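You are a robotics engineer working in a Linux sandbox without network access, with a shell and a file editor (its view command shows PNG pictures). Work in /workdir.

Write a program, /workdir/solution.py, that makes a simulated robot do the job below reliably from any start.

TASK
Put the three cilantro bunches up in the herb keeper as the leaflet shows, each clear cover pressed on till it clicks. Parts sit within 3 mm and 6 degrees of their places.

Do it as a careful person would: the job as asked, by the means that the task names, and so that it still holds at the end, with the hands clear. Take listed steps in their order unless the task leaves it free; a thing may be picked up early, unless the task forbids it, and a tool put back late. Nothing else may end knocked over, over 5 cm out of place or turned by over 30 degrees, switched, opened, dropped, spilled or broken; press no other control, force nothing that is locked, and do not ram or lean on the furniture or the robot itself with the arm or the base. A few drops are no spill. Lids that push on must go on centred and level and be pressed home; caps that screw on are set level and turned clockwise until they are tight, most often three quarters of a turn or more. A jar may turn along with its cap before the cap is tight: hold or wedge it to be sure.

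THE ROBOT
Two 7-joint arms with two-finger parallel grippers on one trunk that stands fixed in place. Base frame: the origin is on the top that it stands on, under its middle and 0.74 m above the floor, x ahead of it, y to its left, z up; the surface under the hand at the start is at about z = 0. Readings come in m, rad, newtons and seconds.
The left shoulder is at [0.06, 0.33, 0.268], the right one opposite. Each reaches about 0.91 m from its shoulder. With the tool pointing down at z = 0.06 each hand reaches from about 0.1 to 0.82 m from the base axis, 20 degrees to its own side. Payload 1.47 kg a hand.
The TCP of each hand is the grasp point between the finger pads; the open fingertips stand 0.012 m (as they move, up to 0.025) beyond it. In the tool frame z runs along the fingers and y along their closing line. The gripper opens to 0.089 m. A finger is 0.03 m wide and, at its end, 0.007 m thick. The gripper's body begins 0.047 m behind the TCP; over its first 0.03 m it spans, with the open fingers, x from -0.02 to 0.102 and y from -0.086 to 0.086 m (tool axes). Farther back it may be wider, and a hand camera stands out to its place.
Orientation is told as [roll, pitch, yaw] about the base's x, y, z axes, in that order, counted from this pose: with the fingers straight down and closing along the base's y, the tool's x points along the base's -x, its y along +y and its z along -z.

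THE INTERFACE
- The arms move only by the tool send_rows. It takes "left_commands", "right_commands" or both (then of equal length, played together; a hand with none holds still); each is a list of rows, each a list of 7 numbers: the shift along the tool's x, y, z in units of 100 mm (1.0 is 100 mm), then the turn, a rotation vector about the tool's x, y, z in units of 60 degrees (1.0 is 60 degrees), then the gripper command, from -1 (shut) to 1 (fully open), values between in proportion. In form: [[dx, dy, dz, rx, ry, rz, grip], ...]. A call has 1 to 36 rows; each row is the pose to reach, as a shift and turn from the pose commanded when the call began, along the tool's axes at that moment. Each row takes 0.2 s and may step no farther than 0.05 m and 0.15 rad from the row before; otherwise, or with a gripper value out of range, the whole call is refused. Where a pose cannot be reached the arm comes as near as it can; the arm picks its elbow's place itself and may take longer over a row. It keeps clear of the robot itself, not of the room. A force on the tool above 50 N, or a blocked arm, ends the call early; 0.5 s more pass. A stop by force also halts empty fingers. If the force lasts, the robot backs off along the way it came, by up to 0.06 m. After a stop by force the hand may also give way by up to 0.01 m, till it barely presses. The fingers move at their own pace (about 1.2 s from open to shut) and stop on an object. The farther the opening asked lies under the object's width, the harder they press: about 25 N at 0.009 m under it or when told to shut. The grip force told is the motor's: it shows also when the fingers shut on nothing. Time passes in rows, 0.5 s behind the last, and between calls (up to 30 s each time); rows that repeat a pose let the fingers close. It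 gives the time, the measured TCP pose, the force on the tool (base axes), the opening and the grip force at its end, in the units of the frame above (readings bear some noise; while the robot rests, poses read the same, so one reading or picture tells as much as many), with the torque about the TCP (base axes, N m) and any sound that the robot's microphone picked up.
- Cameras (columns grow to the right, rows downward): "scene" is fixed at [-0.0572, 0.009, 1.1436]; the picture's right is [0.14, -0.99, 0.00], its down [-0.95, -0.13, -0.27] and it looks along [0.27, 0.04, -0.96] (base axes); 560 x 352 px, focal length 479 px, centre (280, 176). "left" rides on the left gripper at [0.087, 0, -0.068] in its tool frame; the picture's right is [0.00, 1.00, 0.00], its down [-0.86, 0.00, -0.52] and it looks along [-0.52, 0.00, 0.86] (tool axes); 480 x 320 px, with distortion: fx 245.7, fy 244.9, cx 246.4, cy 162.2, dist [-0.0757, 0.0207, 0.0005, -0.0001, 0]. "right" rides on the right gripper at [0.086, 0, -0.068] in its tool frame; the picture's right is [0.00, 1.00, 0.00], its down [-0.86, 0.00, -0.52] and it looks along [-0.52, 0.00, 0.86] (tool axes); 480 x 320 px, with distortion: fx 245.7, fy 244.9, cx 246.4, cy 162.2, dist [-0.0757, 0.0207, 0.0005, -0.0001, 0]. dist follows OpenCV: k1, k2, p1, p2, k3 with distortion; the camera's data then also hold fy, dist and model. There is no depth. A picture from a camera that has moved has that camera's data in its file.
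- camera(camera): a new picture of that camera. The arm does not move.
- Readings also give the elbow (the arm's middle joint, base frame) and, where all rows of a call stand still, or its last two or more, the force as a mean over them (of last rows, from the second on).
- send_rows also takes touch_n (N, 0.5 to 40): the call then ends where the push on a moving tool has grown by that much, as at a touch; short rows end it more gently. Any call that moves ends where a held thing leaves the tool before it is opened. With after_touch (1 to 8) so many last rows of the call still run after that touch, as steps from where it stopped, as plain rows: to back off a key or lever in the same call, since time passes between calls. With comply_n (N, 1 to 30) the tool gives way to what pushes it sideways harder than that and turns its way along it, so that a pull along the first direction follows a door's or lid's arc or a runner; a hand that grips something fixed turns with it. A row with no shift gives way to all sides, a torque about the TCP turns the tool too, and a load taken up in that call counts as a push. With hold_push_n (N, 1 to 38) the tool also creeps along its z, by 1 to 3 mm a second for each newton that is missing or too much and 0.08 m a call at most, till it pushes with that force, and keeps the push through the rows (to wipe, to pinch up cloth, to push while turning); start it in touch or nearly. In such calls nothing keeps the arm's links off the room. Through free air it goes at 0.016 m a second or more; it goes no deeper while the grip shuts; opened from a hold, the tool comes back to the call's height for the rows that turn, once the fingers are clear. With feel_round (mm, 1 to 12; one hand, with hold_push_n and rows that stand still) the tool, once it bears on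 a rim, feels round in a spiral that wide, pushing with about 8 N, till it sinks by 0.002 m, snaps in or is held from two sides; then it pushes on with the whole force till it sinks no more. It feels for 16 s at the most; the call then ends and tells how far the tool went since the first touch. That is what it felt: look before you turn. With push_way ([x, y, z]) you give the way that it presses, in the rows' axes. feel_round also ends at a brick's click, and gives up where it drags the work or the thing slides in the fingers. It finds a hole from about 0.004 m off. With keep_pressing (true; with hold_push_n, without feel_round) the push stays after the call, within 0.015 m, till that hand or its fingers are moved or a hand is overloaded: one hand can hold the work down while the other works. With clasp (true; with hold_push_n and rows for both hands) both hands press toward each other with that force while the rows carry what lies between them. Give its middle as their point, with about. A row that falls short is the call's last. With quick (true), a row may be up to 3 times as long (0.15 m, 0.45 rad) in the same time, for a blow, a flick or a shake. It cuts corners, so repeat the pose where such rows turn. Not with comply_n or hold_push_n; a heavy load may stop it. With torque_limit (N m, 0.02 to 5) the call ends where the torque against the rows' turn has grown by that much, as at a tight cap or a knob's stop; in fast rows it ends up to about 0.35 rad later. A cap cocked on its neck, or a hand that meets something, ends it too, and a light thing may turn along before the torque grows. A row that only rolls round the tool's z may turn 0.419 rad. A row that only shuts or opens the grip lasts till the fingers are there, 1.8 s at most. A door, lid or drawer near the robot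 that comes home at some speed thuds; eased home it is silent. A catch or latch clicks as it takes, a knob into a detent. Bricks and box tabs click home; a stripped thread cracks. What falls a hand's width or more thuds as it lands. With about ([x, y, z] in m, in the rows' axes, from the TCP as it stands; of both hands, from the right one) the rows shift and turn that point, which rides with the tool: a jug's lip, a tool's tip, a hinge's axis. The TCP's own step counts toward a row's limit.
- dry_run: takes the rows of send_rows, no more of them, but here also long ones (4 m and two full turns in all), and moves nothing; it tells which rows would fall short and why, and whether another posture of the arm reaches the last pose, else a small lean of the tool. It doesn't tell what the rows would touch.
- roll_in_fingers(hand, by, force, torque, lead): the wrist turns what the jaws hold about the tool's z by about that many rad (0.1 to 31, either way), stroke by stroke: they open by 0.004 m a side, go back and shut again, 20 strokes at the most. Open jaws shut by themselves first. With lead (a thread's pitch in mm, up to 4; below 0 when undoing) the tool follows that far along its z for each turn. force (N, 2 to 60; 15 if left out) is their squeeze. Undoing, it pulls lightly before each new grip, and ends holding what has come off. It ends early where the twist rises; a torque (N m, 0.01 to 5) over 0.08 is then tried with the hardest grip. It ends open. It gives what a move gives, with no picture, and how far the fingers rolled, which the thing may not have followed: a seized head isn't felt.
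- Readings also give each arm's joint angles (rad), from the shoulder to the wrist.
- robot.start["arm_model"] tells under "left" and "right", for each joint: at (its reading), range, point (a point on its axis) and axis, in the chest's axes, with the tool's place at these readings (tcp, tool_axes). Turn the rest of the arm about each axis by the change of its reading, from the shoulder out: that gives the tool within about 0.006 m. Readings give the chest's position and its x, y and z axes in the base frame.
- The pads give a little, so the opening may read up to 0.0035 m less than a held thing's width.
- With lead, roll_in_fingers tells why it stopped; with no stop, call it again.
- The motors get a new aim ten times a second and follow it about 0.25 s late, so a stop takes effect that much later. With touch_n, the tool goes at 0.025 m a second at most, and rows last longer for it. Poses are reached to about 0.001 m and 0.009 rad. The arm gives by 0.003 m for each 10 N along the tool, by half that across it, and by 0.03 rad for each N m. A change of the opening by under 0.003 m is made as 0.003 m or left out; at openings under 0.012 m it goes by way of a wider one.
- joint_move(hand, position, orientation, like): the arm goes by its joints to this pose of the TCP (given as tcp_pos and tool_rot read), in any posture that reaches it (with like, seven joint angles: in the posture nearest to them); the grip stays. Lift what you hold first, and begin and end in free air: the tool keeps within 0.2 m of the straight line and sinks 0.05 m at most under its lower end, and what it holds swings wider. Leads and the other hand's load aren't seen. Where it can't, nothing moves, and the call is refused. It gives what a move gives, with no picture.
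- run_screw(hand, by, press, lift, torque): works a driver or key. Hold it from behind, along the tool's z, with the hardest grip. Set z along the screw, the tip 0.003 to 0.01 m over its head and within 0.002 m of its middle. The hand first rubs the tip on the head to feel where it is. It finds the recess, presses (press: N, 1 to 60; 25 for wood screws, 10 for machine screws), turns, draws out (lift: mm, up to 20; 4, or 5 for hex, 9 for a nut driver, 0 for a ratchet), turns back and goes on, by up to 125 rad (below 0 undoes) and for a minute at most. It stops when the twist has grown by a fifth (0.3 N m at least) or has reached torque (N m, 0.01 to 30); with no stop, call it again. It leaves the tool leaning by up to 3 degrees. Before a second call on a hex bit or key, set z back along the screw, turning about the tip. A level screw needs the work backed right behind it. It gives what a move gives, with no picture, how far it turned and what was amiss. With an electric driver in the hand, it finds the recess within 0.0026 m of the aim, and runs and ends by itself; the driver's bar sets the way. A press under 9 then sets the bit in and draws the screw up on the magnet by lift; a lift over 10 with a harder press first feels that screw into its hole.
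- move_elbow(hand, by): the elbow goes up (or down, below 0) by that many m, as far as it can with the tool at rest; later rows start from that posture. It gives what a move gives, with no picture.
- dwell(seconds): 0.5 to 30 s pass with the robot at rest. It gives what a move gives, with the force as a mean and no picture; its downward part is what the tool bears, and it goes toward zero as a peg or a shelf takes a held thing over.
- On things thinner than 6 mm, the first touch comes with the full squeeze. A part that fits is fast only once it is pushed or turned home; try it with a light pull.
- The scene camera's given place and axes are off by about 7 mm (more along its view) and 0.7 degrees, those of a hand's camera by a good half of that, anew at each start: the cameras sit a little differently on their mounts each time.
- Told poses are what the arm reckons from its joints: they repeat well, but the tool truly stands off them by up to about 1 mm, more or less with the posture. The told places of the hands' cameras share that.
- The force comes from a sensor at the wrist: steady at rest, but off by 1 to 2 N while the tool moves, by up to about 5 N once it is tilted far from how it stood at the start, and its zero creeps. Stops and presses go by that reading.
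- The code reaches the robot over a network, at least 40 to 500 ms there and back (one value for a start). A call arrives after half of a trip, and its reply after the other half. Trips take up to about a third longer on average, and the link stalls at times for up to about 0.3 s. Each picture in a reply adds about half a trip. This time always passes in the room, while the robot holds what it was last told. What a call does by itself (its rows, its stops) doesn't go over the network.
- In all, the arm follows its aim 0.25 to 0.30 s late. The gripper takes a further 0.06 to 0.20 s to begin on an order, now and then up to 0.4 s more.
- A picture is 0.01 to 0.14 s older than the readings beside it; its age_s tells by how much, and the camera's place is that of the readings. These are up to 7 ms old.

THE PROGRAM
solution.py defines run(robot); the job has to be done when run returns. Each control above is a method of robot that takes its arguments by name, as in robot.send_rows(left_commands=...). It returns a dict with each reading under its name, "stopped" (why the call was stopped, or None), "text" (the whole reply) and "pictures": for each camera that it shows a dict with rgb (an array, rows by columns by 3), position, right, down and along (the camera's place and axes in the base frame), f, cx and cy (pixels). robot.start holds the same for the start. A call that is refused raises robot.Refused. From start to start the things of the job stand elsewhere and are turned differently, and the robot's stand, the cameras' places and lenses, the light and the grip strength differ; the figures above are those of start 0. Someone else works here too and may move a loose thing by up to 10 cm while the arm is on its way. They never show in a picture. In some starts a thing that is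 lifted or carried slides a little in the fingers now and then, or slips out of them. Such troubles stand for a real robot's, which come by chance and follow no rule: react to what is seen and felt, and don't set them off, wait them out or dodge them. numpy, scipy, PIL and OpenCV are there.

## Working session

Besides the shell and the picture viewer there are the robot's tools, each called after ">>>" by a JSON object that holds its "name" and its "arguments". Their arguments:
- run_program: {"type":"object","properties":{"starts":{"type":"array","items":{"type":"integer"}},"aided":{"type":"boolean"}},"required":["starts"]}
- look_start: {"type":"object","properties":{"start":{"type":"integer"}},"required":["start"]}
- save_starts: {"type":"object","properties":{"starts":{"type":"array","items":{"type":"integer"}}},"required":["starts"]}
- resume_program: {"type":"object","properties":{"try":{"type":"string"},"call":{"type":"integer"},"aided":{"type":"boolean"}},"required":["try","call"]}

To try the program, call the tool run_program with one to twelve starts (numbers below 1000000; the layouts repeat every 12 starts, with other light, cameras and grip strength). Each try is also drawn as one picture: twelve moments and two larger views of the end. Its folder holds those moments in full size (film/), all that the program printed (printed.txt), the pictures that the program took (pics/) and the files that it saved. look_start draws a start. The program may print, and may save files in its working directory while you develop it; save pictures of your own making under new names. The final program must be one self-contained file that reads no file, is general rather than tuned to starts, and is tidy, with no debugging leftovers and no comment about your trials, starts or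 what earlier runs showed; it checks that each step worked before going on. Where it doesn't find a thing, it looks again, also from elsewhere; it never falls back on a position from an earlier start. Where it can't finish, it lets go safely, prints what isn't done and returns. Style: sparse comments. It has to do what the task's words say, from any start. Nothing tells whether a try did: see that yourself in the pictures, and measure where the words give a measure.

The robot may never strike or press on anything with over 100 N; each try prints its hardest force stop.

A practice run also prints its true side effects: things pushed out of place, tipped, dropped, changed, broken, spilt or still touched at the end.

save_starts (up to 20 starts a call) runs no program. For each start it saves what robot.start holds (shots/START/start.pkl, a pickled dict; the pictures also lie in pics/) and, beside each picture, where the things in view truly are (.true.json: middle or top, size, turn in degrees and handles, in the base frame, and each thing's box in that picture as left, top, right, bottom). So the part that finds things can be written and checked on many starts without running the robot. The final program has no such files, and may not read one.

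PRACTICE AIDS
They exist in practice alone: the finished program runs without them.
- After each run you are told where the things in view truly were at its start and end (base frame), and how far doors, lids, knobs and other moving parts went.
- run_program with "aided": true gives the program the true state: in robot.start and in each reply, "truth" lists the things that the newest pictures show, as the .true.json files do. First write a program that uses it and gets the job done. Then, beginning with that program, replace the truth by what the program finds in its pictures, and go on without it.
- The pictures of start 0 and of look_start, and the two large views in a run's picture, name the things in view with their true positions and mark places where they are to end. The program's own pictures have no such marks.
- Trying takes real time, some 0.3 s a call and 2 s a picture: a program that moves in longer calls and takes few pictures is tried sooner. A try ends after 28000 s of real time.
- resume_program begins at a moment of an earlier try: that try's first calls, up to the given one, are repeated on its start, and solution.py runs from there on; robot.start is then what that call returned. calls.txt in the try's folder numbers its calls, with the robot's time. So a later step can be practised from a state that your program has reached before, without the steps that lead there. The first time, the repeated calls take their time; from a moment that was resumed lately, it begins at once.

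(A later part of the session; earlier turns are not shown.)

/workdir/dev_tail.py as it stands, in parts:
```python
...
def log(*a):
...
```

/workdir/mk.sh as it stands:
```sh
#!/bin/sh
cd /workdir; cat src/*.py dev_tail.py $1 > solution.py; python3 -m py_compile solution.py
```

>>> {"name": "run_program", "arguments": {"starts": [13,105,114,118,121,128,129,143], "aided": true}}

```text
start 13: the program ran to its end; ended at 108 s after 63 calls; force stops 0; side effects: none; picture: runs/028_start13/film.png
truly, at the start (base frame, m): stem holder middle [0.325, 0.099, 0.028], turned 97.0 degrees; cilantro bunch middle [0.3, -0.298, 0.03], turned -90.0 degrees; keeper cup middle [0.26, 0.216, 0.039], turned -93.0 degrees; stem holder middle [0.396, 0.175, 0.028], turned -18.0 degrees; cilantro bunch middle [0.3, -0.373, 0.03], turned -90.0 degrees; keeper cup middle [0.217, 0.319, 0.039], turned 131.0 degrees; stem holder middle [0.414, 0.277, 0.028], turned -21.0 degrees; cilantro bunch middle [0.3, -0.448, 0.03], turned -90.0 degrees; clear cover middle [0.408, -0.287, 0.038], turned 163.0 degrees; clear cover middle [0.45, -0.164, 0.028], turned 89.0 degrees; clear cover middle [0.448, -0.503, 0.037], turned 177.0 degrees; herb keeper base middle [0.35, -0.074, 0.016], turned -90.0 degrees; herb keeper leaflet middle [0.603, 0.149, 0.133], turned -82.0 degrees; cup board middle [0.315, 0.213, 0.005], turned -93.0 degrees; herb board middle [0.353, -0.373, 0.011], turned -90.0 degrees; glass lid middle [0.38, 0.73, 0.2], turned -86.0 degrees
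truly, at the end (base frame, m): keeper cup middle [0.236, 0.124, 0.039], turned -21.0 degrees; stem holder middle [0.325, 0.099, 0.028], turned 97.0 degrees; cilantro bunch middle [0.3, -0.298, 0.03], turned -90.0 degrees; keeper cup middle [0.26, 0.216, 0.039], turned -93.0 degrees; stem holder middle [0.396, 0.175, 0.028], turned -18.0 degrees; cilantro bunch middle [0.3, -0.373, 0.03], turned -90.0 degrees; keeper cup middle [0.217, 0.319, 0.039], turned 131.0 degrees; stem holder middle [0.414, 0.277, 0.028], turned -21.0 degrees; cilantro bunch middle [0.3, -0.448, 0.03], turned -90.0 degrees; clear cover middle [0.408, -0.287, 0.038], turned 163.0 degrees; clear cover middle [0.45, -0.164, 0.028], turned 89.0 degrees; clear cover middle [0.448, -0.503, 0.037], turned 177.0 degrees; herb board middle [0.353, -0.373, 0.011], turned -90.0 degrees; cup board middle [0.315, 0.213, 0.005], turned -93.0 degrees
12 found
Not done: place 1 has no cup; place 2 has no cup; place 3 has no cup

start 105: the program ran to its end; ended at 109 s after 61 calls; force stops 0; side effects: none; picture: runs/028_start105/film.png
truly, at the start (base frame, m): keeper cup middle [0.254, 0.137, 0.039], turned -88.0 degrees; stem holder middle [0.398, 0.114, 0.028], turned 32.0 degrees; cilantro bunch middle [0.3, -0.306, 0.03], turned -92.0 degrees; keeper cup middle [0.23, 0.209, 0.039], turned -176.0 degrees; stem holder middle [0.344, 0.23, 0.028], turned 152.0 degrees; cilantro bunch middle [0.297, -0.381, 0.03], turned -92.0 degrees; keeper cup middle [0.205, 0.311, 0.039], turned 169.0 degrees; stem holder middle [0.37, 0.346, 0.028], turned -78.0 degrees; cilantro bunch middle [0.294, -0.455, 0.03], turned -92.0 degrees; clear cover middle [0.428, -0.269, 0.038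], turned -7.0 degrees; clear cover middle [0.42, -0.36, 0.038], turned -109.0 degrees; clear cover middle [0.484, -0.47, 0.038], turned -32.0 degrees; glass lid middle [0.38, 0.73, 0.2], turned -86.0 degrees; herb keeper base middle [0.35, -0.074, 0.016], turned -90.0 degrees; ladle middle [0.625, 0.67, 0.204], turned 94.0 degrees; herb keeper leaflet middle [0.605, 0.159, 0.133], turned -82.0 degrees
truly, at the end (base frame, m): keeper cup middle [0.254, 0.137, 0.039], turned -88.0 degrees; stem holder middle [0.398, 0.114, 0.028], turned 32.0 degrees; cilantro bunch middle [0.3, -0.306, 0.03], turned -92.0 degrees; keeper cup middle [0.23, 0.209, 0.039], turned -176.0 degrees; stem holder middle [0.344, 0.23, 0.028], turned 152.0 degrees; cilantro bunch middle [0.297, -0.381, 0.03], turned -92.0 degrees; keeper cup middle [0.205, 0.311, 0.039], turned 169.0 degrees; stem holder middle [0.37, 0.346, 0.028], turned -78.0 degrees; cilantro bunch middle [0.294, -0.455, 0.03], turned -92.0 degrees; clear cover middle [0.428, -0.269, 0.038], turned -7.0 degrees; clear cover middle [0.42, -0.36, 0.038], turned -109.0 degrees; clear cover middle [0.484, -0.47, 0.038], turned -32.0 degrees; herb board middle [0.35, -0.383, 0.011], turned -92.0 degrees; cup board middle [0.306, 0.229, 0.005], turned -88.0 degrees
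12 found
Not done: place 1 has no cup; place 2 has no cup; place 3 has no cup

start 114: the program ran to its end; ended at 136 s after 62 calls; force stops 0; side effects: none; picture: runs/028_start114/film.png
truly, at the start (base frame, m): keeper cup middle [0.307, 0.216, 0.039], turned 57.0 degrees; stem holder middle [0.338, 0.139, 0.028], turned -4.0 degrees; cilantro bunch middle [0.296, -0.321, 0.03], turned -92.0 degrees; keeper cup middle [0.156, 0.215, 0.026], turned 99.0 degrees; stem holder middle [0.416, 0.105, 0.028], turned 79.0 degrees; cilantro bunch middle [0.293, -0.396, 0.03], turned -92.0 degrees; keeper cup middle [0.233, 0.421, 0.026], turned -148.0 degrees; stem holder middle [0.395, 0.308, 0.028], turned 35.0 degrees; cilantro bunch middle [0.29, -0.471, 0.03], turned -92.0 degrees; clear cover middle [0.458, -0.285, 0.038], turned -169.0 degrees; clear cover middle [0.48, -0.41, 0.038], turned 173.0 degrees; clear cover middle [0.416, -0.479, 0.038], turned 39.0 degrees; herb keeper leaflet middle [0.584, 0.059, 0.133], turned -95.0 degrees; cup board middle [0.315, 0.226, 0.005], turned -90.0 degrees; herb keeper base middle [0.35, -0.074, 0.016], turned -90.0 degrees; glass lid middle [0.38, 0.73, 0.2], turned -86.0 degrees
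truly, at the end (base frame, m): keeper cup middle [0.307, 0.216, 0.039], turned 57.0 degrees; stem holder middle [0.338, 0.139, 0.028], turned -4.0 degrees; cilantro bunch middle [0.296, -0.321, 0.03], turned -92.0 degrees; keeper cup middle [0.156, 0.215, 0.026], turned 99.0 degrees; stem holder middle [0.416, 0.105, 0.028], turned 79.0 degrees; cilantro bunch middle [0.293, -0.396, 0.03], turned -92.0 degrees; keeper cup middle [0.233, 0.421, 0.026], turned -148.0 degrees; stem holder middle [0.395, 0.308, 0.028], turned 35.0 degrees; cilantro bunch middle [0.29, -0.471, 0.03], turned -92.0 degrees; clear cover middle [0.458, -0.285, 0.038], turned -169.0 degrees; clear cover middle [0.48, -0.41, 0.038], turned 173.0 degrees; clear cover middle [0.416, -0.479, 0.038], turned 39.0 degrees; herb board middle [0.346, -0.398, 0.011], turned -92.0 degrees; cup board middle [0.315, 0.226, 0.005], turned -90.0 degrees
12 found
Not done: place 1 has no cup; place 2 has no cup; place 3 has no cup

start 118: the program ran to its end; ended at 127 s after 63 calls; force stops 0; side effects: none; picture: runs/028_start118/film.png
truly, at the start (base frame, m): keeper cup middle [0.155, 0.063, 0.026], turned 74.0 degrees; stem holder middle [0.414, 0.121, 0.028], turned 124.0 degrees; cilantro bunch middle [0.292, -0.289, 0.03], turned -90.0 degrees; keeper cup middle [0.285, 0.227, 0.039], turned 155.0 degrees; stem holder middle [0.291, 0.121, 0.028], turned -115.0 degrees; cilantro bunch middle [0.292, -0.364, 0.03], turned -90.0 degrees; stem holder middle [0.404, 0.324, 0.028], turned 18.0 degrees; cilantro bunch middle [0.292, -0.439, 0.03], turned -90.0 degrees; clear cover middle [0.465, -0.233, 0.038], turned -177.0 degrees; clear cover middle [0.478, -0.391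, 0.038], turned -139.0 degrees; clear cover middle [0.47, -0.478, 0.038], turned 48.0 degrees; glass lid middle [0.38, 0.73, 0.2], turned -86.0 degrees; herb keeper base middle [0.35, -0.074, 0.016], turned -90.0 degrees; ladle middle [0.625, 0.67, 0.204], turned 94.0 degrees; herb keeper leaflet middle [0.611, 0.083, 0.133], turned -100.0 degrees; herb board middle [0.345, -0.364, 0.011], turned -90.0 degrees
truly, at the end (base frame, m): keeper cup middle [0.155, 0.063, 0.026], turned 74.0 degrees; stem holder middle [0.414, 0.121, 0.028], turned 124.0 degrees; cilantro bunch middle [0.292, -0.289, 0.03], turned -90.0 degrees; keeper cup middle [0.285, 0.227, 0.039], turned 155.0 degrees; stem holder middle [0.291, 0.121, 0.028], turned -115.0 degrees; cilantro bunch middle [0.292, -0.364, 0.03], turned -90.0 degrees; keeper cup middle [0.269, 0.395, 0.026], turned 12.0 degrees; stem holder middle [0.404, 0.324, 0.028], turned 18.0 degrees; cilantro bunch middle [0.292, -0.439, 0.03], turned -90.0 degrees; clear cover middle [0.465, -0.233, 0.038], turned -177.0 degrees; clear cover middle [0.478, -0.391, 0.038], turned -139.0 degrees; clear cover middle [0.47, -0.478, 0.038], turned 48.0 degrees; herb board middle [0.345, -0.364, 0.011], turned -90.0 degrees; cup board middle [0.311, 0.216, 0.005], turned -89.0 degrees
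12 found
Not done: place 1 has no cup; place 2 has no cup; place 3 has no cup

start 121: the program ran to its end; ended at 110 s after 61 calls; force stops 0; side effects: none; picture: runs/028_start121/film.png
truly, at the start (base frame, m): stem holder middle [0.325, 0.099, 0.028], turned 97.0 degrees; cilantro bunch middle [0.3, -0.298, 0.03], turned -90.0 degrees; keeper cup middle [0.26, 0.216, 0.039], turned -93.0 degrees; stem holder middle [0.396, 0.175, 0.028], turned -18.0 degrees; cilantro bunch middle [0.3, -0.373, 0.03], turned -90.0 degrees; keeper cup middle [0.217, 0.319, 0.039], turned 131.0 degrees; stem holder middle [0.414, 0.277, 0.028], turned -21.0 degrees; cilantro bunch middle [0.3, -0.448, 0.03], turned -90.0 degrees; clear cover middle [0.408, -0.287, 0.038], turned 163.0 degrees; clear cover middle [0.45, -0.164, 0.028], turned 89.0 degrees; clear cover middle [0.448, -0.503, 0.037], turned 177.0 degrees; herb keeper leaflet middle [0.603, 0.149, 0.133], turned -82.0 degrees; cup board middle [0.315, 0.213, 0.005], turned -93.0 degrees; herb keeper base middle [0.35, -0.074, 0.016], turned -90.0 degrees; glass lid middle [0.38, 0.73, 0.2], turned -86.0 degrees
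truly, at the end (base frame, m): keeper cup middle [0.236, 0.124, 0.039], turned -21.0 degrees; stem holder middle [0.325, 0.099, 0.028], turned 97.0 degrees; cilantro bunch middle [0.3, -0.298, 0.03], turned -90.0 degrees; keeper cup middle [0.26, 0.216, 0.039], turned -93.0 degrees; stem holder middle [0.396, 0.175, 0.028], turned -18.0 degrees; cilantro bunch middle [0.3, -0.373, 0.03], turned -90.0 degrees; keeper cup middle [0.217, 0.319, 0.039], turned 131.0 degrees; stem holder middle [0.414, 0.277, 0.028], turned -21.0 degrees; cilantro bunch middle [0.3, -0.448, 0.03], turned -90.0 degrees; clear cover middle [0.408, -0.287, 0.038], turned 163.0 degrees; clear cover middle [0.45, -0.164, 0.028], turned 89.0 degrees; clear cover middle [0.448, -0.503, 0.037], turned 177.0 degrees; herb board middle [0.353, -0.373, 0.011], turned -90.0 degrees; cup board middle [0.315, 0.213, 0.005], turned -93.0 degrees
12 found
Not done: place 1 has no cup; place 2 has no cup; place 3 has no cup

start 128: the program ran to its end; ended at 117 s after 63 calls; force stops 0; side effects: none; picture: runs/028_start128/film.png
truly, at the start (base frame, m): keeper cup middle [0.24, 0.03, 0.026], turned 177.0 degrees; stem holder middle [0.36, 0.105, 0.028], turned 98.0 degrees; cilantro bunch middle [0.292, -0.289, 0.03], turned -90.0 degrees; keeper cup middle [0.222, 0.238, 0.039], turned 63.0 degrees; stem holder middle [0.385, 0.212, 0.028], turned -14.0 degrees; cilantro bunch middle [0.292, -0.364, 0.03], turned -90.0 degrees; keeper cup middle [0.266, 0.422, 0.026], turned -41.0 degrees; stem holder middle [0.427, 0.357, 0.024], turned 91.0 degrees; cilantro bunch middle [0.292, -0.439, 0.03], turned -90.0 degrees; clear cover middle [0.496, -0.14, 0.028],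 turned 52.0 degrees; clear cover middle [0.432, -0.352, 0.038], turned 166.0 degrees; clear cover middle [0.45, -0.454, 0.066], turned -90.0 degrees; herb keeper leaflet middle [0.601, 0.198, 0.133], turned -78.0 degrees; herb keeper base middle [0.35, -0.074, 0.016], turned -90.0 degrees; cup board middle [0.309, 0.222, 0.005], turned -93.0 degrees; glass lid middle [0.38, 0.73, 0.2], turned -86.0 degrees
truly, at the end (base frame, m): keeper cup middle [0.24, 0.03, 0.026], turned 177.0 degrees; stem holder middle [0.36, 0.105, 0.028], turned 98.0 degrees; cilantro bunch middle [0.292, -0.289, 0.03], turned -90.0 degrees; keeper cup middle [0.222, 0.238, 0.039], turned 63.0 degrees; stem holder middle [0.385, 0.212, 0.028], turned -14.0 degrees; cilantro bunch middle [0.292, -0.364, 0.03], turned -90.0 degrees; keeper cup middle [0.266, 0.422, 0.026], turned -41.0 degrees; stem holder middle [0.427, 0.357, 0.024], turned 91.0 degrees; cilantro bunch middle [0.292, -0.439, 0.03], turned -90.0 degrees; clear cover middle [0.496, -0.14, 0.028], turned 52.0 degrees; clear cover middle [0.432, -0.352, 0.038], turned 166.0 degrees; clear cover middle [0.45, -0.454, 0.066], turned -90.0 degrees; herb board middle [0.345, -0.364, 0.011], turned -90.0 degrees; cup board middle [0.309, 0.222, 0.005], turned -93.0 degrees
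12 found
Not done: place 1 has no cup; place 2 has no cup; place 3 has no cup

start 129: the program ran to its end; ended at 116 s after 64 calls; force stops 0; side effects: none; picture: runs/028_start129/film.png
truly, at the start (base frame, m): keeper cup middle [0.254, 0.137, 0.039], turned -88.0 degrees; stem holder middle [0.398, 0.114, 0.028], turned 32.0 degrees; cilantro bunch middle [0.3, -0.306, 0.03], turned -92.0 degrees; keeper cup middle [0.23, 0.209, 0.039], turned -176.0 degrees; stem holder middle [0.344, 0.23, 0.028], turned 152.0 degrees; cilantro bunch middle [0.297, -0.381, 0.03], turned -92.0 degrees; keeper cup middle [0.205, 0.311, 0.039], turned 169.0 degrees; stem holder middle [0.37, 0.346, 0.028], turned -78.0 degrees; cilantro bunch middle [0.294, -0.455, 0.03], turned -92.0 degrees; clear cover middle [0.428, -0.269, 0.038], turned -7.0 degrees; clear cover middle [0.42, -0.36, 0.038], turned -109.0 degrees; clear cover middle [0.484, -0.47, 0.038], turned -32.0 degrees; herb keeper base middle [0.35, -0.074, 0.016], turned -90.0 degrees; herb keeper leaflet middle [0.605, 0.159, 0.133], turned -82.0 degrees; cup board middle [0.306, 0.229, 0.005], turned -88.0 degrees; herb board middle [0.35, -0.383, 0.011], turned -92.0 degrees
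truly, at the end (base frame, m): keeper cup middle [0.254, 0.137, 0.039], turned -88.0 degrees; stem holder middle [0.398, 0.114, 0.028], turned 32.0 degrees; cilantro bunch middle [0.3, -0.306, 0.03], turned -92.0 degrees; keeper cup middle [0.23, 0.209, 0.039], turned -176.0 degrees; stem holder middle [0.344, 0.23, 0.028], turned 152.0 degrees; cilantro bunch middle [0.297, -0.381, 0.03], turned -92.0 degrees; keeper cup middle [0.205, 0.311, 0.039], turned 169.0 degrees; stem holder middle [0.37, 0.346, 0.028], turned -78.0 degrees; cilantro bunch middle [0.294, -0.455, 0.03], turned -92.0 degrees; clear cover middle [0.428, -0.269, 0.038], turned -7.0 degrees; clear cover middle [0.42, -0.36, 0.038], turned -109.0 degrees; clear cover middle [0.484, -0.47, 0.038], turned -32.0 degrees; herb board middle [0.35, -0.383, 0.011], turned -92.0 degrees; cup board middle [0.306, 0.229, 0.005], turned -88.0 degrees
12 found
Not done: place 1 has no cup; place 2 has no cup; place 3 has no cup

start 143: the program ran to its end; ended at 113 s after 62 calls; force stops 0; side effects: none; picture: runs/028_start143/film.png
truly, at the start (base frame, m): keeper cup middle [0.272, 0.11, 0.039], turned 11.0 degrees; stem holder middle [0.389, 0.108, 0.028], turned -59.0 degrees; cilantro bunch middle [0.292, -0.289, 0.03], turned -90.0 degrees; keeper cup middle [0.217, 0.192, 0.039], turned -110.0 degrees; stem holder middle [0.374, 0.376, 0.024], turned 22.0 degrees; cilantro bunch middle [0.292, -0.364, 0.03], turned -90.0 degrees; keeper cup middle [0.26, 0.416, 0.026], turned 167.0 degrees; stem holder middle [0.345, 0.295, 0.028], turned 89.0 degrees; cilantro bunch middle [0.292, -0.439, 0.03], turned -90.0 degrees; clear cover middle [0.465, -0.262, 0.038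], turned 147.0 degrees; clear cover middle [0.438, -0.382, 0.038], turned -174.0 degrees; herb keeper base middle [0.35, -0.074, 0.016], turned -90.0 degrees; cup board middle [0.319, 0.228, 0.005], turned -91.0 degrees; herb keeper leaflet middle [0.608, 0.129, 0.133], turned -83.0 degrees; glass lid middle [0.38, 0.73, 0.2], turned -86.0 degrees; herb board middle [0.345, -0.364, 0.011], turned -90.0 degrees
truly, at the end (base frame, m): keeper cup middle [0.272, 0.11, 0.039], turned 11.0 degrees; stem holder middle [0.389, 0.108, 0.028], turned -59.0 degrees; cilantro bunch middle [0.292, -0.289, 0.03], turned -90.0 degrees; keeper cup middle [0.217, 0.192, 0.039], turned -110.0 degrees; stem holder middle [0.374, 0.376, 0.024], turned 22.0 degrees; cilantro bunch middle [0.292, -0.364, 0.03], turned -90.0 degrees; keeper cup middle [0.26, 0.416, 0.026], turned 167.0 degrees; stem holder middle [0.345, 0.295, 0.028], turned 89.0 degrees; cilantro bunch middle [0.292, -0.439, 0.03], turned -90.0 degrees; clear cover middle [0.465, -0.262, 0.038], turned 147.0 degrees; clear cover middle [0.438, -0.382, 0.038], turned -174.0 degrees; clear cover middle [0.472, -0.479, 0.038], turned -45.0 degrees; herb board middle [0.345, -0.364, 0.011], turned -90.0 degrees; cup board middle [0.319, 0.228, 0.005], turned -91.0 degrees
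12 found
Not done: place 1 has no cup; place 2 has no cup; place 3 has no cup
```

```bash
cd /workdir; for s in 13 105 114 118 121 128 129 143; do echo "== $s"; grep -h "^keeper\|^room\|^calibrate\|^end\|no way\|STOP\|refused" runs/028_start$s/log.txt | awk '{ if ($1=="calibrate") print $1,$NF; else print }' | tr '\n' ';' | cut -c1-420; echo; grep "TRUE found" runs/028_start$s/log.txt | sed 's/.*est-true//' | tr '\n' ' '; echo; done
```

```text
== 13
keeper [0.358, -0.068, -0.0349] 0.9121;keeper [0.354, -0.076, -0.0349] 0.937;room [0.6127, 0.1456, 0.1243] 0.4626 [0.446, -0.596];calibrate 0.9278;calibrate 0.9023;room [0.6082, 0.1498, 0.1379] 0.4533 [0.446, -0.593];end cpu 30.3068 MB 232 t 108.3;

 [0.7, -0.3, 2.0] 1.1  [-0.1, -0.2, 1.1] 0.5  [0.8, -0.0, 0.4] 0.2  [0.6, -0.3, 0.2] 0.9  [0.2, -0.3, 0.6] 0.2  [0.5, -0.4, 0.2] 0.7  [1.1, -0.4, -1.8] 90.7  [0.7, -0.1, -0.8] 89.5  [0.5, -1.0, -2.4] 89.7  [0.1, 0.6, 0.5] 90.0  [0.7, 0.7, 1.3] 89.4  [0.9, -1.6, -0.8] 88.7 
== 105
keeper [0.346, -0.068, -0.0349] 0.9291;keeper [0.35, -0.076, -0.0349] 0.926;room [0.6104, 0.1568, 0.1304] 0.4051 [0.446, -0.584];calibrate 0.9247;calibrate 0.935;room [0.6089, 0.1593, 0.1389] 0.5038 [0.446, -0.59];end cpu 30.804 MB 240 t 108.9;

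 [0.1, 0.1, 0.9] 0.3  [0.8, 0.2, 0.8] 0.1  [-0.1, 0.1, 0.3] 0.4  [-0.1, 0.3, -0.2] 0.1  [-0.1, 0.2, 0.0] 0.4  [0.8, -0.0, -0.5] 0.2  [-0.2, 0.0, -0.7] 90.0  [0.1, 0.1, -1.3] 90.7  [-0.9, -1.0, -0.6] 89.0  [-0.2, -0.6, 2.5] 88.7  [-0.1, 0.2, -0.4] 89.8  [0.3, 0.3, 0.5] 89.8 
== 114
keeper [0.354, -0.08, -0.0349] 0.9219;keeper [0.35, -0.072, 0.0349] 0.9243;room [0.5862, 0.0594, -0.0784] 0.4726 [0.446, -0.596];calibrate 0.9089;calibrate 0.9312;room [0.5883, 0.0578, -0.0857] 0.4692 [0.446, -0.593];end cpu 36.8381 MB 235 t 135.6;

 [-0.0, -1.2, 1.4] 0.6  [-0.7, -1.2, -0.0] 85.3  [-0.0, -0.9, 0.3] 83.6  [-0.7, -0.8, 0.7] 0.5  [-0.3, -1.1, 0.8] 0.5  [-0.2, -1.5, 0.1] 0.5  [-0.6, 0.6, -0.1] 90.3  [-0.5, 0.8, 0.8] 88.8  [-3.1, 0.5, 2.3] 89.5  [-1.6, 0.6, 0.8] 89.4  [-1.0, 1.0, 0.3] 89.9  [-1.8, 0.3, 2.8] 89.7 
== 118
keeper [0.346, -0.068, 0.0349] 0.9064;keeper [0.35, -0.076, 0.0349] 0.9123;room [0.6128, 0.0822, -0.1709] 0.5111 [0.443, -0.59];calibrate 0.9115;calibrate 0.8876;room [0.6155, 0.0817, -0.1729] 0.4718 [0.443, -0.59];end cpu 31.8898 MB 239 t 127.2;

 [0.3, -1.0, 0.7] 0.8  [0.2, -0.9, -0.2] 84.8  [0.7, -1.3, 0.3] 83.2  [0.3, -0.7, 0.3] 0.7  [0.2, -1.4, 0.8] 1.6  [0.4, -0.9, -0.3] 0.4  [0.4, -0.6, -0.2] 90.1  [0.7, -0.3, -1.7] 90.6  [0.1, -0.1, -0.6] 87.8  [0.1, 0.1, 0.7] 90.4  [1.1, 0.3, -0.4] 90.9  [0.2, -2.1, -0.7] 89.9 
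== 121
keeper [0.35, -0.076, -0.0349] 0.9206;keeper [0.35, -0.076, -0.0349] 0.9306;room [0.609, 0.1459, 0.1231] 0.5821 [0.446, -0.593];calibrate 0.9623;calibrate 0.9074;room [0.6074, 0.1499, 0.1373] 0.3753 [0.449, -0.593];end cpu 31.6206 MB 241 t 110.4;

 [-0.3, 0.1, 1.4] 0.2  [0.1, 0.2, 0.7] 0.2  [-1.0, 0.1, 1.1] 0.3  [0.8, -0.6, 0.3] 3.3  [-0.7, -0.0, 0.4] 0.1  [-0.2, 0.2, 0.2] 0.2  [0.3, -0.4, 0.6] 87.6  [-1.3, -0.9, -0.3] 93.6  [-1.3, -1.6, 1.3] 92.0  [-0.5, -0.3, -1.8] 91.1  [0.5, -0.7, 0.7] 89.2  [0.6, -1.6, -0.2] 88.3 
== 128
keeper [0.342, -0.076, -0.0349] 0.9182;keeper [0.354, -0.084, -0.0349] 0.9052;room [0.6118, 0.1902, 0.1981] 0.3559 [0.44, -0.587];calibrate 0.9251;calibrate 0.8678;room [0.6047, 0.196, 0.1992] 0.4872 [0.443, -0.59];end cpu 37.8501 MB 241 t 117.4;

 [-0.8, -0.8, 1.0] 0.2  [-0.6, 0.2, -0.2] 84.6  [-0.3, -0.8, -0.1] 83.7  [0.7, -1.4, 0.2] 0.2  [-0.4, -0.6, 0.4] 0.1  [-0.2, -1.4, -0.0] 24.3  [-1.9, -0.7, 1.5] 88.8  [0.0, -0.3, -0.5] 88.6  [-1.9, -1.0, 1.0] 90.2  [0.4, -0.8, -0.2] 0.8  [0.6, -0.8, -0.8] 90.2  [1.1, -1.0, 1.3] 88.7 
== 129
keeper [0.35, -0.072, -0.0349] 0.9349;keeper [0.35, -0.076, -0.0349] 0.917;room [0.6092, 0.1595, 0.1387] 0.5386 [0.446, -0.587];calibrate 0.9373;calibrate 0.8605;room [0.61, 0.1588, 0.1415] 0.4761 [0.446, -0.59];end cpu 31.8237 MB 240 t 115.8;

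 [-0.1, -0.2, 0.7] 0.6  [-0.5, -0.6, 1.3] 0.3  [0.2, -0.5, 0.7] 0.3  [-0.1, -0.6, 0.5] 0.7  [-0.3, -0.6, 0.1] 0.2  [0.6, -0.8, 0.2] 0.7  [-1.8, 0.9, 0.4] 91.3  [-0.8, -0.1, -0.2] 88.8  [-2.6, 0.8, 0.4] 91.5  [-0.2, -0.9, 1.3] 89.4  [-0.1, 0.7, -1.2] 90.2  [-0.1, 0.1, 1.0] 90.2 
== 143
keeper [0.35, -0.068, -0.0349] 0.9165;keeper [0.346, -0.072, 0.0349] 0.9323;room [0.6085, 0.1277, 0.1352] 0.459 [0.443, -0.587];calibrate 0.9324;calibrate 0.8351;room [0.6133, 0.1285, 0.1341] 0.3708 [0.446, -0.593];end cpu 30.8291 MB 235 t 113.2;

 [0.4, 0.5, 1.8] 0.3  [-0.2, 0.6, -1.4] 0.3  [0.0, 0.2, 0.3] 83.3  [0.6, -0.0, -2.0] 0.4  [0.0, -0.1, 0.6] 0.2  [-0.5, -0.0, 0.5] 22.7  [0.9, -3.1, -3.2] 88.9  [0.9, -3.4, 0.8] 86.3  [1.2, -2.1, -1.0] 89.8  [1.5, -1.1, -2.0] 89.3  [2.7, -4.2, -3.6] 90.1  [0.7, -2.0, -1.0] 90.5 
```

```bash
cd /workdir; ./mk.sh; cat > st.sh <<'E'
#!/bin/sh
# short status of a run
for d in runs/$1_start*; do echo "== $d"; grep -n "TROUBLE\|STOP\|hardest\|no watcher\|no way\|lay down\|^end\|^top\|^pressed\|down again\|on leaves\|Error\|^slots" $d/log.txt | cut -c1-${2:-130}; done
E
chmod +x st.sh
```

```text
(no output)
```

>>> {"name": "run_program", "arguments": {"starts": [114,129,143,121,122,127,118,128], "aided": true}}

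```text
start 114: the program ran to its end; ended at 1347 s after 548 calls; force stops 0; side effects: none; picture: runs/029_start114/film.png
truly, at the start (base frame, m): keeper cup middle [0.307, 0.216, 0.039], turned 57.0 degrees; stem holder middle [0.338, 0.139, 0.028], turned -4.0 degrees; cilantro bunch middle [0.296, -0.321, 0.03], turned -92.0 degrees; keeper cup middle [0.156, 0.215, 0.026], turned 99.0 degrees; stem holder middle [0.416, 0.105, 0.028], turned 79.0 degrees; cilantro bunch middle [0.293, -0.396, 0.03], turned -92.0 degrees; keeper cup middle [0.233, 0.421, 0.026], turned -148.0 degrees; stem holder middle [0.395, 0.308, 0.028], turned 35.0 degrees; cilantro bunch middle [0.29, -0.471, 0.03], turned -92.0 degrees; clear cover middle [0.458, -0.285, 0.038], turned -169.0 degrees; clear cover middle [0.48, -0.41, 0.038], turned 173.0 degrees; clear cover middle [0.416, -0.479, 0.038], turned 39.0 degrees; herb keeper leaflet middle [0.584, 0.059, 0.133], turned -95.0 degrees; cup board middle [0.315, 0.226, 0.005], turned -90.0 degrees; herb keeper base middle [0.35, -0.074, 0.016], turned -90.0 degrees; glass lid middle [0.38, 0.73, 0.2], turned -86.0 degrees
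truly, at the end (base frame, m): keeper cup middle [0.35, -0.159, 0.043], turned 69.0 degrees; stem holder middle [0.351, -0.074, 0.064], turned 22.0 degrees; cilantro bunch middle [0.352, -0.16, 0.09], turned 28.0 degrees; keeper cup middle [0.35, -0.074, 0.043], turned -116.0 degrees; stem holder middle [0.351, -0.159, 0.064], turned 88.0 degrees; cilantro bunch middle [0.351, -0.075, 0.09], turned 37.0 degrees; keeper cup middle [0.351, 0.011, 0.043], turned 125.0 degrees; stem holder middle [0.351, 0.011, 0.064], turned 37.0 degrees; cilantro bunch middle [0.35, 0.01, 0.09], turned 31.0 degrees; clear cover middle [0.35, -0.159, 0.118], turned -39.0 degrees; clear cover middle [0.351, 0.011, 0.118], turned -171.0 degrees; clear cover middle [0.35, -0.074, 0.118], turned -49.0 degrees; herb board middle [0.346, -0.398, 0.011], turned -92.0 degrees; cup board middle [0.315, 0.226, 0.005], turned -90.0 degrees
truly, parts that move: top right island unit drawer slides from 0 (shut) to 475 (open) mm: 0 at the start, 0 to 0 on the way, 0 at the end; second right island unit drawer slides from 0 (shut) to 475 (open) mm: 0 at the start, 0 to 0 on the way, 0 at the end
Done: all three covers clicked.

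start 129: the program ran to its end; ended at 1167 s after 503 calls; force stops 0; side effects: none; picture: runs/029_start129/film.png
truly, at the start (base frame, m): keeper cup middle [0.254, 0.137, 0.039], turned -88.0 degrees; stem holder middle [0.398, 0.114, 0.028], turned 32.0 degrees; cilantro bunch middle [0.3, -0.306, 0.03], turned -92.0 degrees; keeper cup middle [0.23, 0.209, 0.039], turned -176.0 degrees; stem holder middle [0.344, 0.23, 0.028], turned 152.0 degrees; cilantro bunch middle [0.297, -0.381, 0.03], turned -92.0 degrees; keeper cup middle [0.205, 0.311, 0.039], turned 169.0 degrees; stem holder middle [0.37, 0.346, 0.028], turned -78.0 degrees; cilantro bunch middle [0.294, -0.455, 0.03], turned -92.0 degrees; clear cover middle [0.428, -0.269, 0.038], turned -7.0 degrees; clear cover middle [0.42, -0.36, 0.038], turned -109.0 degrees; clear cover middle [0.484, -0.47, 0.038], turned -32.0 degrees; herb keeper base middle [0.35, -0.074, 0.016], turned -90.0 degrees; herb keeper leaflet middle [0.605, 0.159, 0.133], turned -82.0 degrees; cup board middle [0.306, 0.229, 0.005], turned -88.0 degrees; herb board middle [0.35, -0.383, 0.011], turned -92.0 degrees
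truly, at the end (base frame, m): keeper cup middle [0.35, -0.159, 0.043], turned -68.0 degrees; stem holder middle [0.351, -0.159, 0.064], turned 33.0 degrees; cilantro bunch middle [0.351, -0.159, 0.09], turned 63.0 degrees; keeper cup middle [0.35, -0.074, 0.043], turned -163.0 degrees; stem holder middle [0.35, -0.074, 0.064], turned 156.0 degrees; cilantro bunch middle [0.35, -0.074, 0.09], turned 37.0 degrees; keeper cup middle [0.35, 0.01, 0.043], turned 154.0 degrees; stem holder middle [0.35, 0.01, 0.064], turned -85.0 degrees; cilantro bunch middle [0.351, 0.008, 0.09], turned 35.0 degrees; clear cover middle [0.35, -0.159, 0.118], turned -5.0 degrees; clear cover middle [0.35, -0.074, 0.118], turned -49.0 degrees; clear cover middle [0.35, 0.01, 0.118], turned 129.0 degrees; herb board middle [0.35, -0.383, 0.011], turned -92.0 degrees; cup board middle [0.306, 0.229, 0.005], turned -88.0 degrees
Done: all three covers clicked.

start 143: the program ran to its end; ended at 1290 s after 584 calls; force stops 1, the hardest at 50 N; side effects: none; picture: runs/029_start143/film.png
truly, at the start (base frame, m): keeper cup middle [0.272, 0.11, 0.039], turned 11.0 degrees; stem holder middle [0.389, 0.108, 0.028], turned -59.0 degrees; cilantro bunch middle [0.292, -0.289, 0.03], turned -90.0 degrees; keeper cup middle [0.217, 0.192, 0.039], turned -110.0 degrees; stem holder middle [0.374, 0.376, 0.024], turned 22.0 degrees; cilantro bunch middle [0.292, -0.364, 0.03], turned -90.0 degrees; keeper cup middle [0.26, 0.416, 0.026], turned 167.0 degrees; stem holder middle [0.345, 0.295, 0.028], turned 89.0 degrees; cilantro bunch middle [0.292, -0.439, 0.03], turned -90.0 degrees; clear cover middle [0.465, -0.262, 0.038], turned 147.0 degrees; clear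 cover middle [0.438, -0.382, 0.038], turned -174.0 degrees; herb keeper base middle [0.35, -0.074, 0.016], turned -90.0 degrees; cup board middle [0.319, 0.228, 0.005], turned -91.0 degrees; herb keeper leaflet middle [0.608, 0.129, 0.133], turned -83.0 degrees; glass lid middle [0.38, 0.73, 0.2], turned -86.0 degrees; herb board middle [0.345, -0.364, 0.011], turned -90.0 degrees
truly, at the end (base frame, m): keeper cup middle [0.35, -0.074, 0.043], turned 50.0 degrees; stem holder middle [0.35, -0.073, 0.064], turned -54.0 degrees; cilantro bunch middle [0.351, 0.01, 0.09], turned 58.0 degrees; keeper cup middle [0.35, -0.159, 0.043], turned -110.0 degrees; stem holder middle [0.35, -0.159, 0.064], turned -80.0 degrees; cilantro bunch middle [0.351, -0.16, 0.09], turned 68.0 degrees; keeper cup middle [0.35, 0.011, 0.043], turned -6.0 degrees; stem holder middle [0.351, 0.01, 0.064], turned 89.0 degrees; cilantro bunch middle [0.35, -0.073, 0.09], turned 66.0 degrees; clear cover middle [0.35, 0.011, 0.118], turned 121.0 degrees; clear cover middle [0.35, -0.159, 0.118], turned 61.0 degrees; clear cover middle [0.35, -0.074, 0.118], turned 168.0 degrees; herb board middle [0.345, -0.364, 0.011], turned -90.0 degrees; cup board middle [0.319, 0.228, 0.005], turned -91.0 degrees
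truly, parts that move: top right island unit drawer slides from 0 (shut) to 475 (open) mm: 0 at the start, 0 to 0 on the way, 0 at the end; second right island unit drawer slides from 0 (shut) to 475 (open) mm: 0 at the start, 0 to 0 on the way, 0 at the end
Done: all three covers clicked.

start 121: the program ran to its end; ended at 1038 s after 484 calls; force stops 0; side effects: none; picture: runs/029_start121/film.png
truly, at the start (base frame, m): stem holder middle [0.325, 0.099, 0.028], turned 97.0 degrees; cilantro bunch middle [0.3, -0.298, 0.03], turned -90.0 degrees; keeper cup middle [0.26, 0.216, 0.039], turned -93.0 degrees; stem holder middle [0.396, 0.175, 0.028], turned -18.0 degrees; cilantro bunch middle [0.3, -0.373, 0.03], turned -90.0 degrees; keeper cup middle [0.217, 0.319, 0.039], turned 131.0 degrees; stem holder middle [0.414, 0.277, 0.028], turned -21.0 degrees; cilantro bunch middle [0.3, -0.448, 0.03], turned -90.0 degrees; clear cover middle [0.408, -0.287, 0.038], turned 163.0 degrees; clear cover middle [0.45, -0.164, 0.028], turned 89.0 degrees; clear cover middle [0.448, -0.503, 0.037], turned 177.0 degrees; herb keeper leaflet middle [0.603, 0.149, 0.133], turned -82.0 degrees; cup board middle [0.315, 0.213, 0.005], turned -93.0 degrees; herb keeper base middle [0.35, -0.074, 0.016], turned -90.0 degrees; glass lid middle [0.38, 0.73, 0.2], turned -86.0 degrees
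truly, at the end (base frame, m): keeper cup middle [0.35, -0.159, 0.043], turned -20.0 degrees; stem holder middle [0.351, -0.074, 0.064], turned 73.0 degrees; cilantro bunch middle [0.35, -0.073, 0.09], turned 43.0 degrees; keeper cup middle [0.35, -0.074, 0.043], turned -92.0 degrees; stem holder middle [0.351, 0.011, 0.064], turned -11.0 degrees; cilantro bunch middle [0.351, 0.01, 0.09], turned 59.0 degrees; keeper cup middle [0.351, 0.011, 0.043], turned 125.0 degrees; stem holder middle [0.351, -0.159, 0.064], turned -22.0 degrees; cilantro bunch middle [0.35, -0.159, 0.09], turned 38.0 degrees; clear cover middle [0.35, -0.159, 0.118], turned 69.0 degrees; clear cover middle [0.35, -0.074, 0.118], turned -70.0 degrees; clear cover middle [0.351, 0.011, 0.118], turned -70.0 degrees; herb board middle [0.353, -0.373, 0.011], turned -90.0 degrees; cup board middle [0.315, 0.213, 0.005], turned -93.0 degrees
Done: all three covers clicked.

start 122: the program ran to its end; ended at 1096 s after 523 calls; force stops 0; side effects: none; picture: runs/029_start122/film.png
truly, at the start (base frame, m): keeper cup middle [0.227, 0.188, 0.039], turned -113.0 degrees; stem holder middle [0.21, 0.425, 0.024], turned 175.0 degrees; keeper cup middle [0.21, 0.276, 0.039], turned -90.0 degrees; stem holder middle [0.289, 0.314, 0.028], turned -16.0 degrees; cilantro bunch middle [0.242, -0.335, 0.03], turned -93.0 degrees; keeper cup middle [0.42, 0.394, 0.026], turned 87.0 degrees; stem holder middle [0.296, 0.387, 0.028], turned -172.0 degrees; cilantro bunch middle [0.239, -0.41, 0.03], turned -93.0 degrees; clear cover middle [0.413, -0.12, 0.028], turned 47.0 degrees; clear cover middle [0.428, -0.314, 0.038], turned 169.0 degrees; clear cover middle [0.422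, -0.418, 0.038], turned 62.0 degrees; herb keeper leaflet middle [0.536, 0.225, 0.133], turned -96.0 degrees; herb keeper base middle [0.3, -0.024, 0.016], turned -90.0 degrees; cup board middle [0.265, 0.276, 0.005], turned -90.0 degrees; glass lid middle [0.33, 0.78, 0.2], turned -86.0 degrees
truly, at the end (base frame, m): keeper cup middle [0.3, -0.108, 0.043], turned -126.0 degrees; stem holder middle [0.301, 0.06, 0.064], turned -37.0 degrees; cilantro bunch middle [0.302, 0.06, 0.09], turned 73.0 degrees; keeper cup middle [0.301, -0.023, 0.043], turned 120.0 degrees; stem holder middle [0.301, -0.108, 0.064], turned -48.0 degrees; cilantro bunch middle [0.3, -0.107, 0.09], turned 42.0 degrees; keeper cup middle [0.301, 0.061, 0.043], turned 12.0 degrees; stem holder middle [0.301, -0.023, 0.064], turned -172.0 degrees; cilantro bunch middle [0.3, -0.023, 0.09], turned 67.0 degrees; clear cover middle [0.3, -0.108, 0.118], turned -20.0 degrees; clear cover middle [0.301, -0.023, 0.118], turned 1.0 degrees; clear cover middle [0.301, 0.061, 0.118], turned 159.0 degrees; herb board middle [0.295, -0.337, 0.011], turned -93.0 degrees; cup board middle [0.265, 0.276, 0.005], turned -90.0 degrees; herb keeper leaflet middle [0.536, 0.225, 0.133], turned -96.0 degrees
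truly, parts that move: top right island unit drawer slides from 0 (shut) to 475 (open) mm: 0 at the start, 0 to 0 on the way, 0 at the end
Done: all three covers clicked.

start 127: the program ran to its end; ended at 955 s after 491 calls; force stops 0; side effects: none; picture: runs/029_start127/film.png
truly, at the start (base frame, m): keeper cup middle [0.408, 0.253, 0.039], turned 0.0 degrees; stem holder middle [0.335, 0.146, 0.028], turned -123.0 degrees; cilantro bunch middle [0.301, -0.281, 0.03], turned -98.0 degrees; keeper cup middle [0.26, 0.226, 0.039], turned -90.0 degrees; stem holder middle [0.329, 0.279, 0.028], turned -178.0 degrees; cilantro bunch middle [0.291, -0.355, 0.03], turned -98.0 degrees; keeper cup middle [0.193, 0.321, 0.035], turned -99.0 degrees; stem holder middle [0.345, 0.396, 0.022], turned -166.0 degrees; cilantro bunch middle [0.281, -0.43, 0.03], turned -98.0 degrees; clear cover middle [0.483, -0.216, 0.028], turned 158.0 degrees; clear cover middle [0.447, -0.377, 0.066], turned -98.0 degrees; clear cover middle [0.435, -0.466, 0.066], turned -98.0 degrees; herb keeper base middle [0.35, -0.074, 0.016], turned -90.0 degrees; cup board middle [0.315, 0.226, 0.005], turned -90.0 degrees; herb keeper leaflet middle [0.62, 0.149, 0.133], turned -99.0 degrees; glass lid middle [0.38, 0.73, 0.2], turned -86.0 degrees
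truly, at the end (base frame, m): keeper cup middle [0.351, -0.159, 0.043], turned -7.0 degrees; stem holder middle [0.351, -0.16, 0.064], turned -116.0 degrees; cilantro bunch middle [0.353, -0.16, 0.09], turned 34.0 degrees; keeper cup middle [0.351, -0.074, 0.043], turned -92.0 degrees; stem holder middle [0.351, -0.075, 0.064], turned 179.0 degrees; cilantro bunch middle [0.352, -0.076, 0.09], turned 59.0 degrees; keeper cup middle [0.351, 0.01, 0.043], turned 59.0 degrees; stem holder middle [0.351, 0.01, 0.064], turned 130.0 degrees; cilantro bunch middle [0.35, 0.011, 0.09], turned 41.0 degrees; clear cover middle [0.351, -0.159, 0.118], turned -41.0 degrees; clear cover middle [0.351, -0.074, 0.118], turned -98.0 degrees; clear cover middle [0.351, 0.01, 0.118], turned -99.0 degrees; herb board middle [0.344, -0.363, 0.011], turned -98.0 degrees; cup board middle [0.315, 0.226, 0.005], turned -90.0 degrees
truly, parts that move: top right island unit drawer slides from 0 (shut) to 475 (open) mm: 0 at the start, 0 to 0 on the way, 0 at the end
Done: all three covers clicked.

start 118: the program ran to its end; ended at 1438 s after 656 calls; force stops 0; side effects: none; picture: runs/029_start118/film.png
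truly, at the start (base frame, m): keeper cup middle [0.155, 0.063, 0.026], turned 74.0 degrees; stem holder middle [0.414, 0.121, 0.028], turned 124.0 degrees; cilantro bunch middle [0.292, -0.289, 0.03], turned -90.0 degrees; keeper cup middle [0.285, 0.227, 0.039], turned 155.0 degrees; stem holder middle [0.291, 0.121, 0.028], turned -115.0 degrees; cilantro bunch middle [0.292, -0.364, 0.03], turned -90.0 degrees; stem holder middle [0.404, 0.324, 0.028], turned 18.0 degrees; cilantro bunch middle [0.292, -0.439, 0.03], turned -90.0 degrees; clear cover middle [0.465, -0.233, 0.038], turned -177.0 degrees; clear cover middle [0.478, -0.391, 0.038], turned -139.0 degrees; clear cover middle [0.47, -0.478, 0.038], turned 48.0 degrees; glass lid middle [0.38, 0.73, 0.2], turned -86.0 degrees; herb keeper base middle [0.35, -0.074, 0.016], turned -90.0 degrees; ladle middle [0.625, 0.67, 0.204], turned 94.0 degrees; herb keeper leaflet middle [0.611, 0.083, 0.133], turned -100.0 degrees; herb board middle [0.345, -0.364, 0.011], turned -90.0 degrees
truly, at the end (base frame, m): keeper cup middle [0.35, -0.074, 0.043], turned 62.0 degrees; stem holder middle [0.351, -0.159, 0.064], turned 119.0 degrees; cilantro bunch middle [0.353, -0.16, 0.09], turned 87.0 degrees; keeper cup middle [0.351, -0.159, 0.043], turned 139.0 degrees; stem holder middle [0.35, -0.074, 0.064], turned -127.0 degrees; cilantro bunch middle [0.351, 0.011, 0.09], turned 35.0 degrees; keeper cup middle [0.351, 0.011, 0.043], turned 124.0 degrees; stem holder middle [0.35, 0.011, 0.064], turned -1.0 degrees; cilantro bunch middle [0.35, -0.075, 0.09], turned 23.0 degrees; clear cover middle [0.35, -0.074, 0.118], turned -169.0 degrees; clear cover middle [0.351, 0.011, 0.118], turned 132.0 degrees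; clear cover middle [0.351, -0.159, 0.118], turned -21.0 degrees; herb board middle [0.345, -0.364, 0.011], turned -90.0 degrees; cup board middle [0.311, 0.216, 0.005], turned -89.0 degrees
truly, parts that move: top right island unit drawer slides from 0 (shut) to 475 (open) mm: 0 at the start, 0 to 0 on the way, 0 at the end; second right island unit drawer slides from 0 (shut) to 475 (open) mm: 0 at the start, 0 to 0 on the way, 0 at the end
Done: all three covers clicked.

start 128: the program ran to its end; ended at 1255 s after 580 calls; force stops 0; side effects: none; picture: runs/029_start128/film.png
truly, at the start (base frame, m): keeper cup middle [0.24, 0.03, 0.026], turned 177.0 degrees; stem holder middle [0.36, 0.105, 0.028], turned 98.0 degrees; cilantro bunch middle [0.292, -0.289, 0.03], turned -90.0 degrees; keeper cup middle [0.222, 0.238, 0.039], turned 63.0 degrees; stem holder middle [0.385, 0.212, 0.028], turned -14.0 degrees; cilantro bunch middle [0.292, -0.364, 0.03], turned -90.0 degrees; keeper cup middle [0.266, 0.422, 0.026], turned -41.0 degrees; stem holder middle [0.427, 0.357, 0.024], turned 91.0 degrees; cilantro bunch middle [0.292, -0.439, 0.03], turned -90.0 degrees; clear cover middle [0.496, -0.14, 0.028], turned 52.0 degrees; clear cover middle [0.432, -0.352, 0.038], turned 166.0 degrees; clear cover middle [0.45, -0.454, 0.066], turned -90.0 degrees; herb keeper leaflet middle [0.601, 0.198, 0.133], turned -78.0 degrees; herb keeper base middle [0.35, -0.074, 0.016], turned -90.0 degrees; cup board middle [0.309, 0.222, 0.005], turned -93.0 degrees; glass lid middle [0.38, 0.73, 0.2], turned -86.0 degrees
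truly, at the end (base frame, m): keeper cup middle [0.35, -0.074, 0.043], turned -168.0 degrees; stem holder middle [0.351, -0.074, 0.064], turned 111.0 degrees; cilantro bunch middle [0.35, -0.158, 0.09], turned 57.0 degrees; keeper cup middle [0.35, -0.159, 0.043], turned 94.0 degrees; stem holder middle [0.351, -0.159, 0.064], turned -3.0 degrees; cilantro bunch middle [0.348, 0.009, 0.09], turned 29.0 degrees; keeper cup middle [0.349, 0.01, 0.043], turned -101.0 degrees; stem holder middle [0.349, 0.01, 0.064], turned 180.0 degrees; cilantro bunch middle [0.35, -0.073, 0.09], turned 50.0 degrees; clear cover middle [0.35, -0.159, 0.118], turned 176.0 degrees; clear cover middle [0.35, -0.074, 0.118], turned -79.0 degrees; clear cover middle [0.349, 0.01, 0.118], turned -91.0 degrees; herb board middle [0.345, -0.364, 0.011], turned -90.0 degrees; cup board middle [0.309, 0.222, 0.005], turned -93.0 degrees
truly, parts that move: top right island unit drawer slides from 0 (shut) to 475 (open) mm: 0 at the start, 0 to 0 on the way, 0 at the end; second right island unit drawer slides from 0 (shut) to 475 (open) mm: 0 at the start, 0 to 0 on the way, 0 at the end
Done: all three covers clicked.
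```

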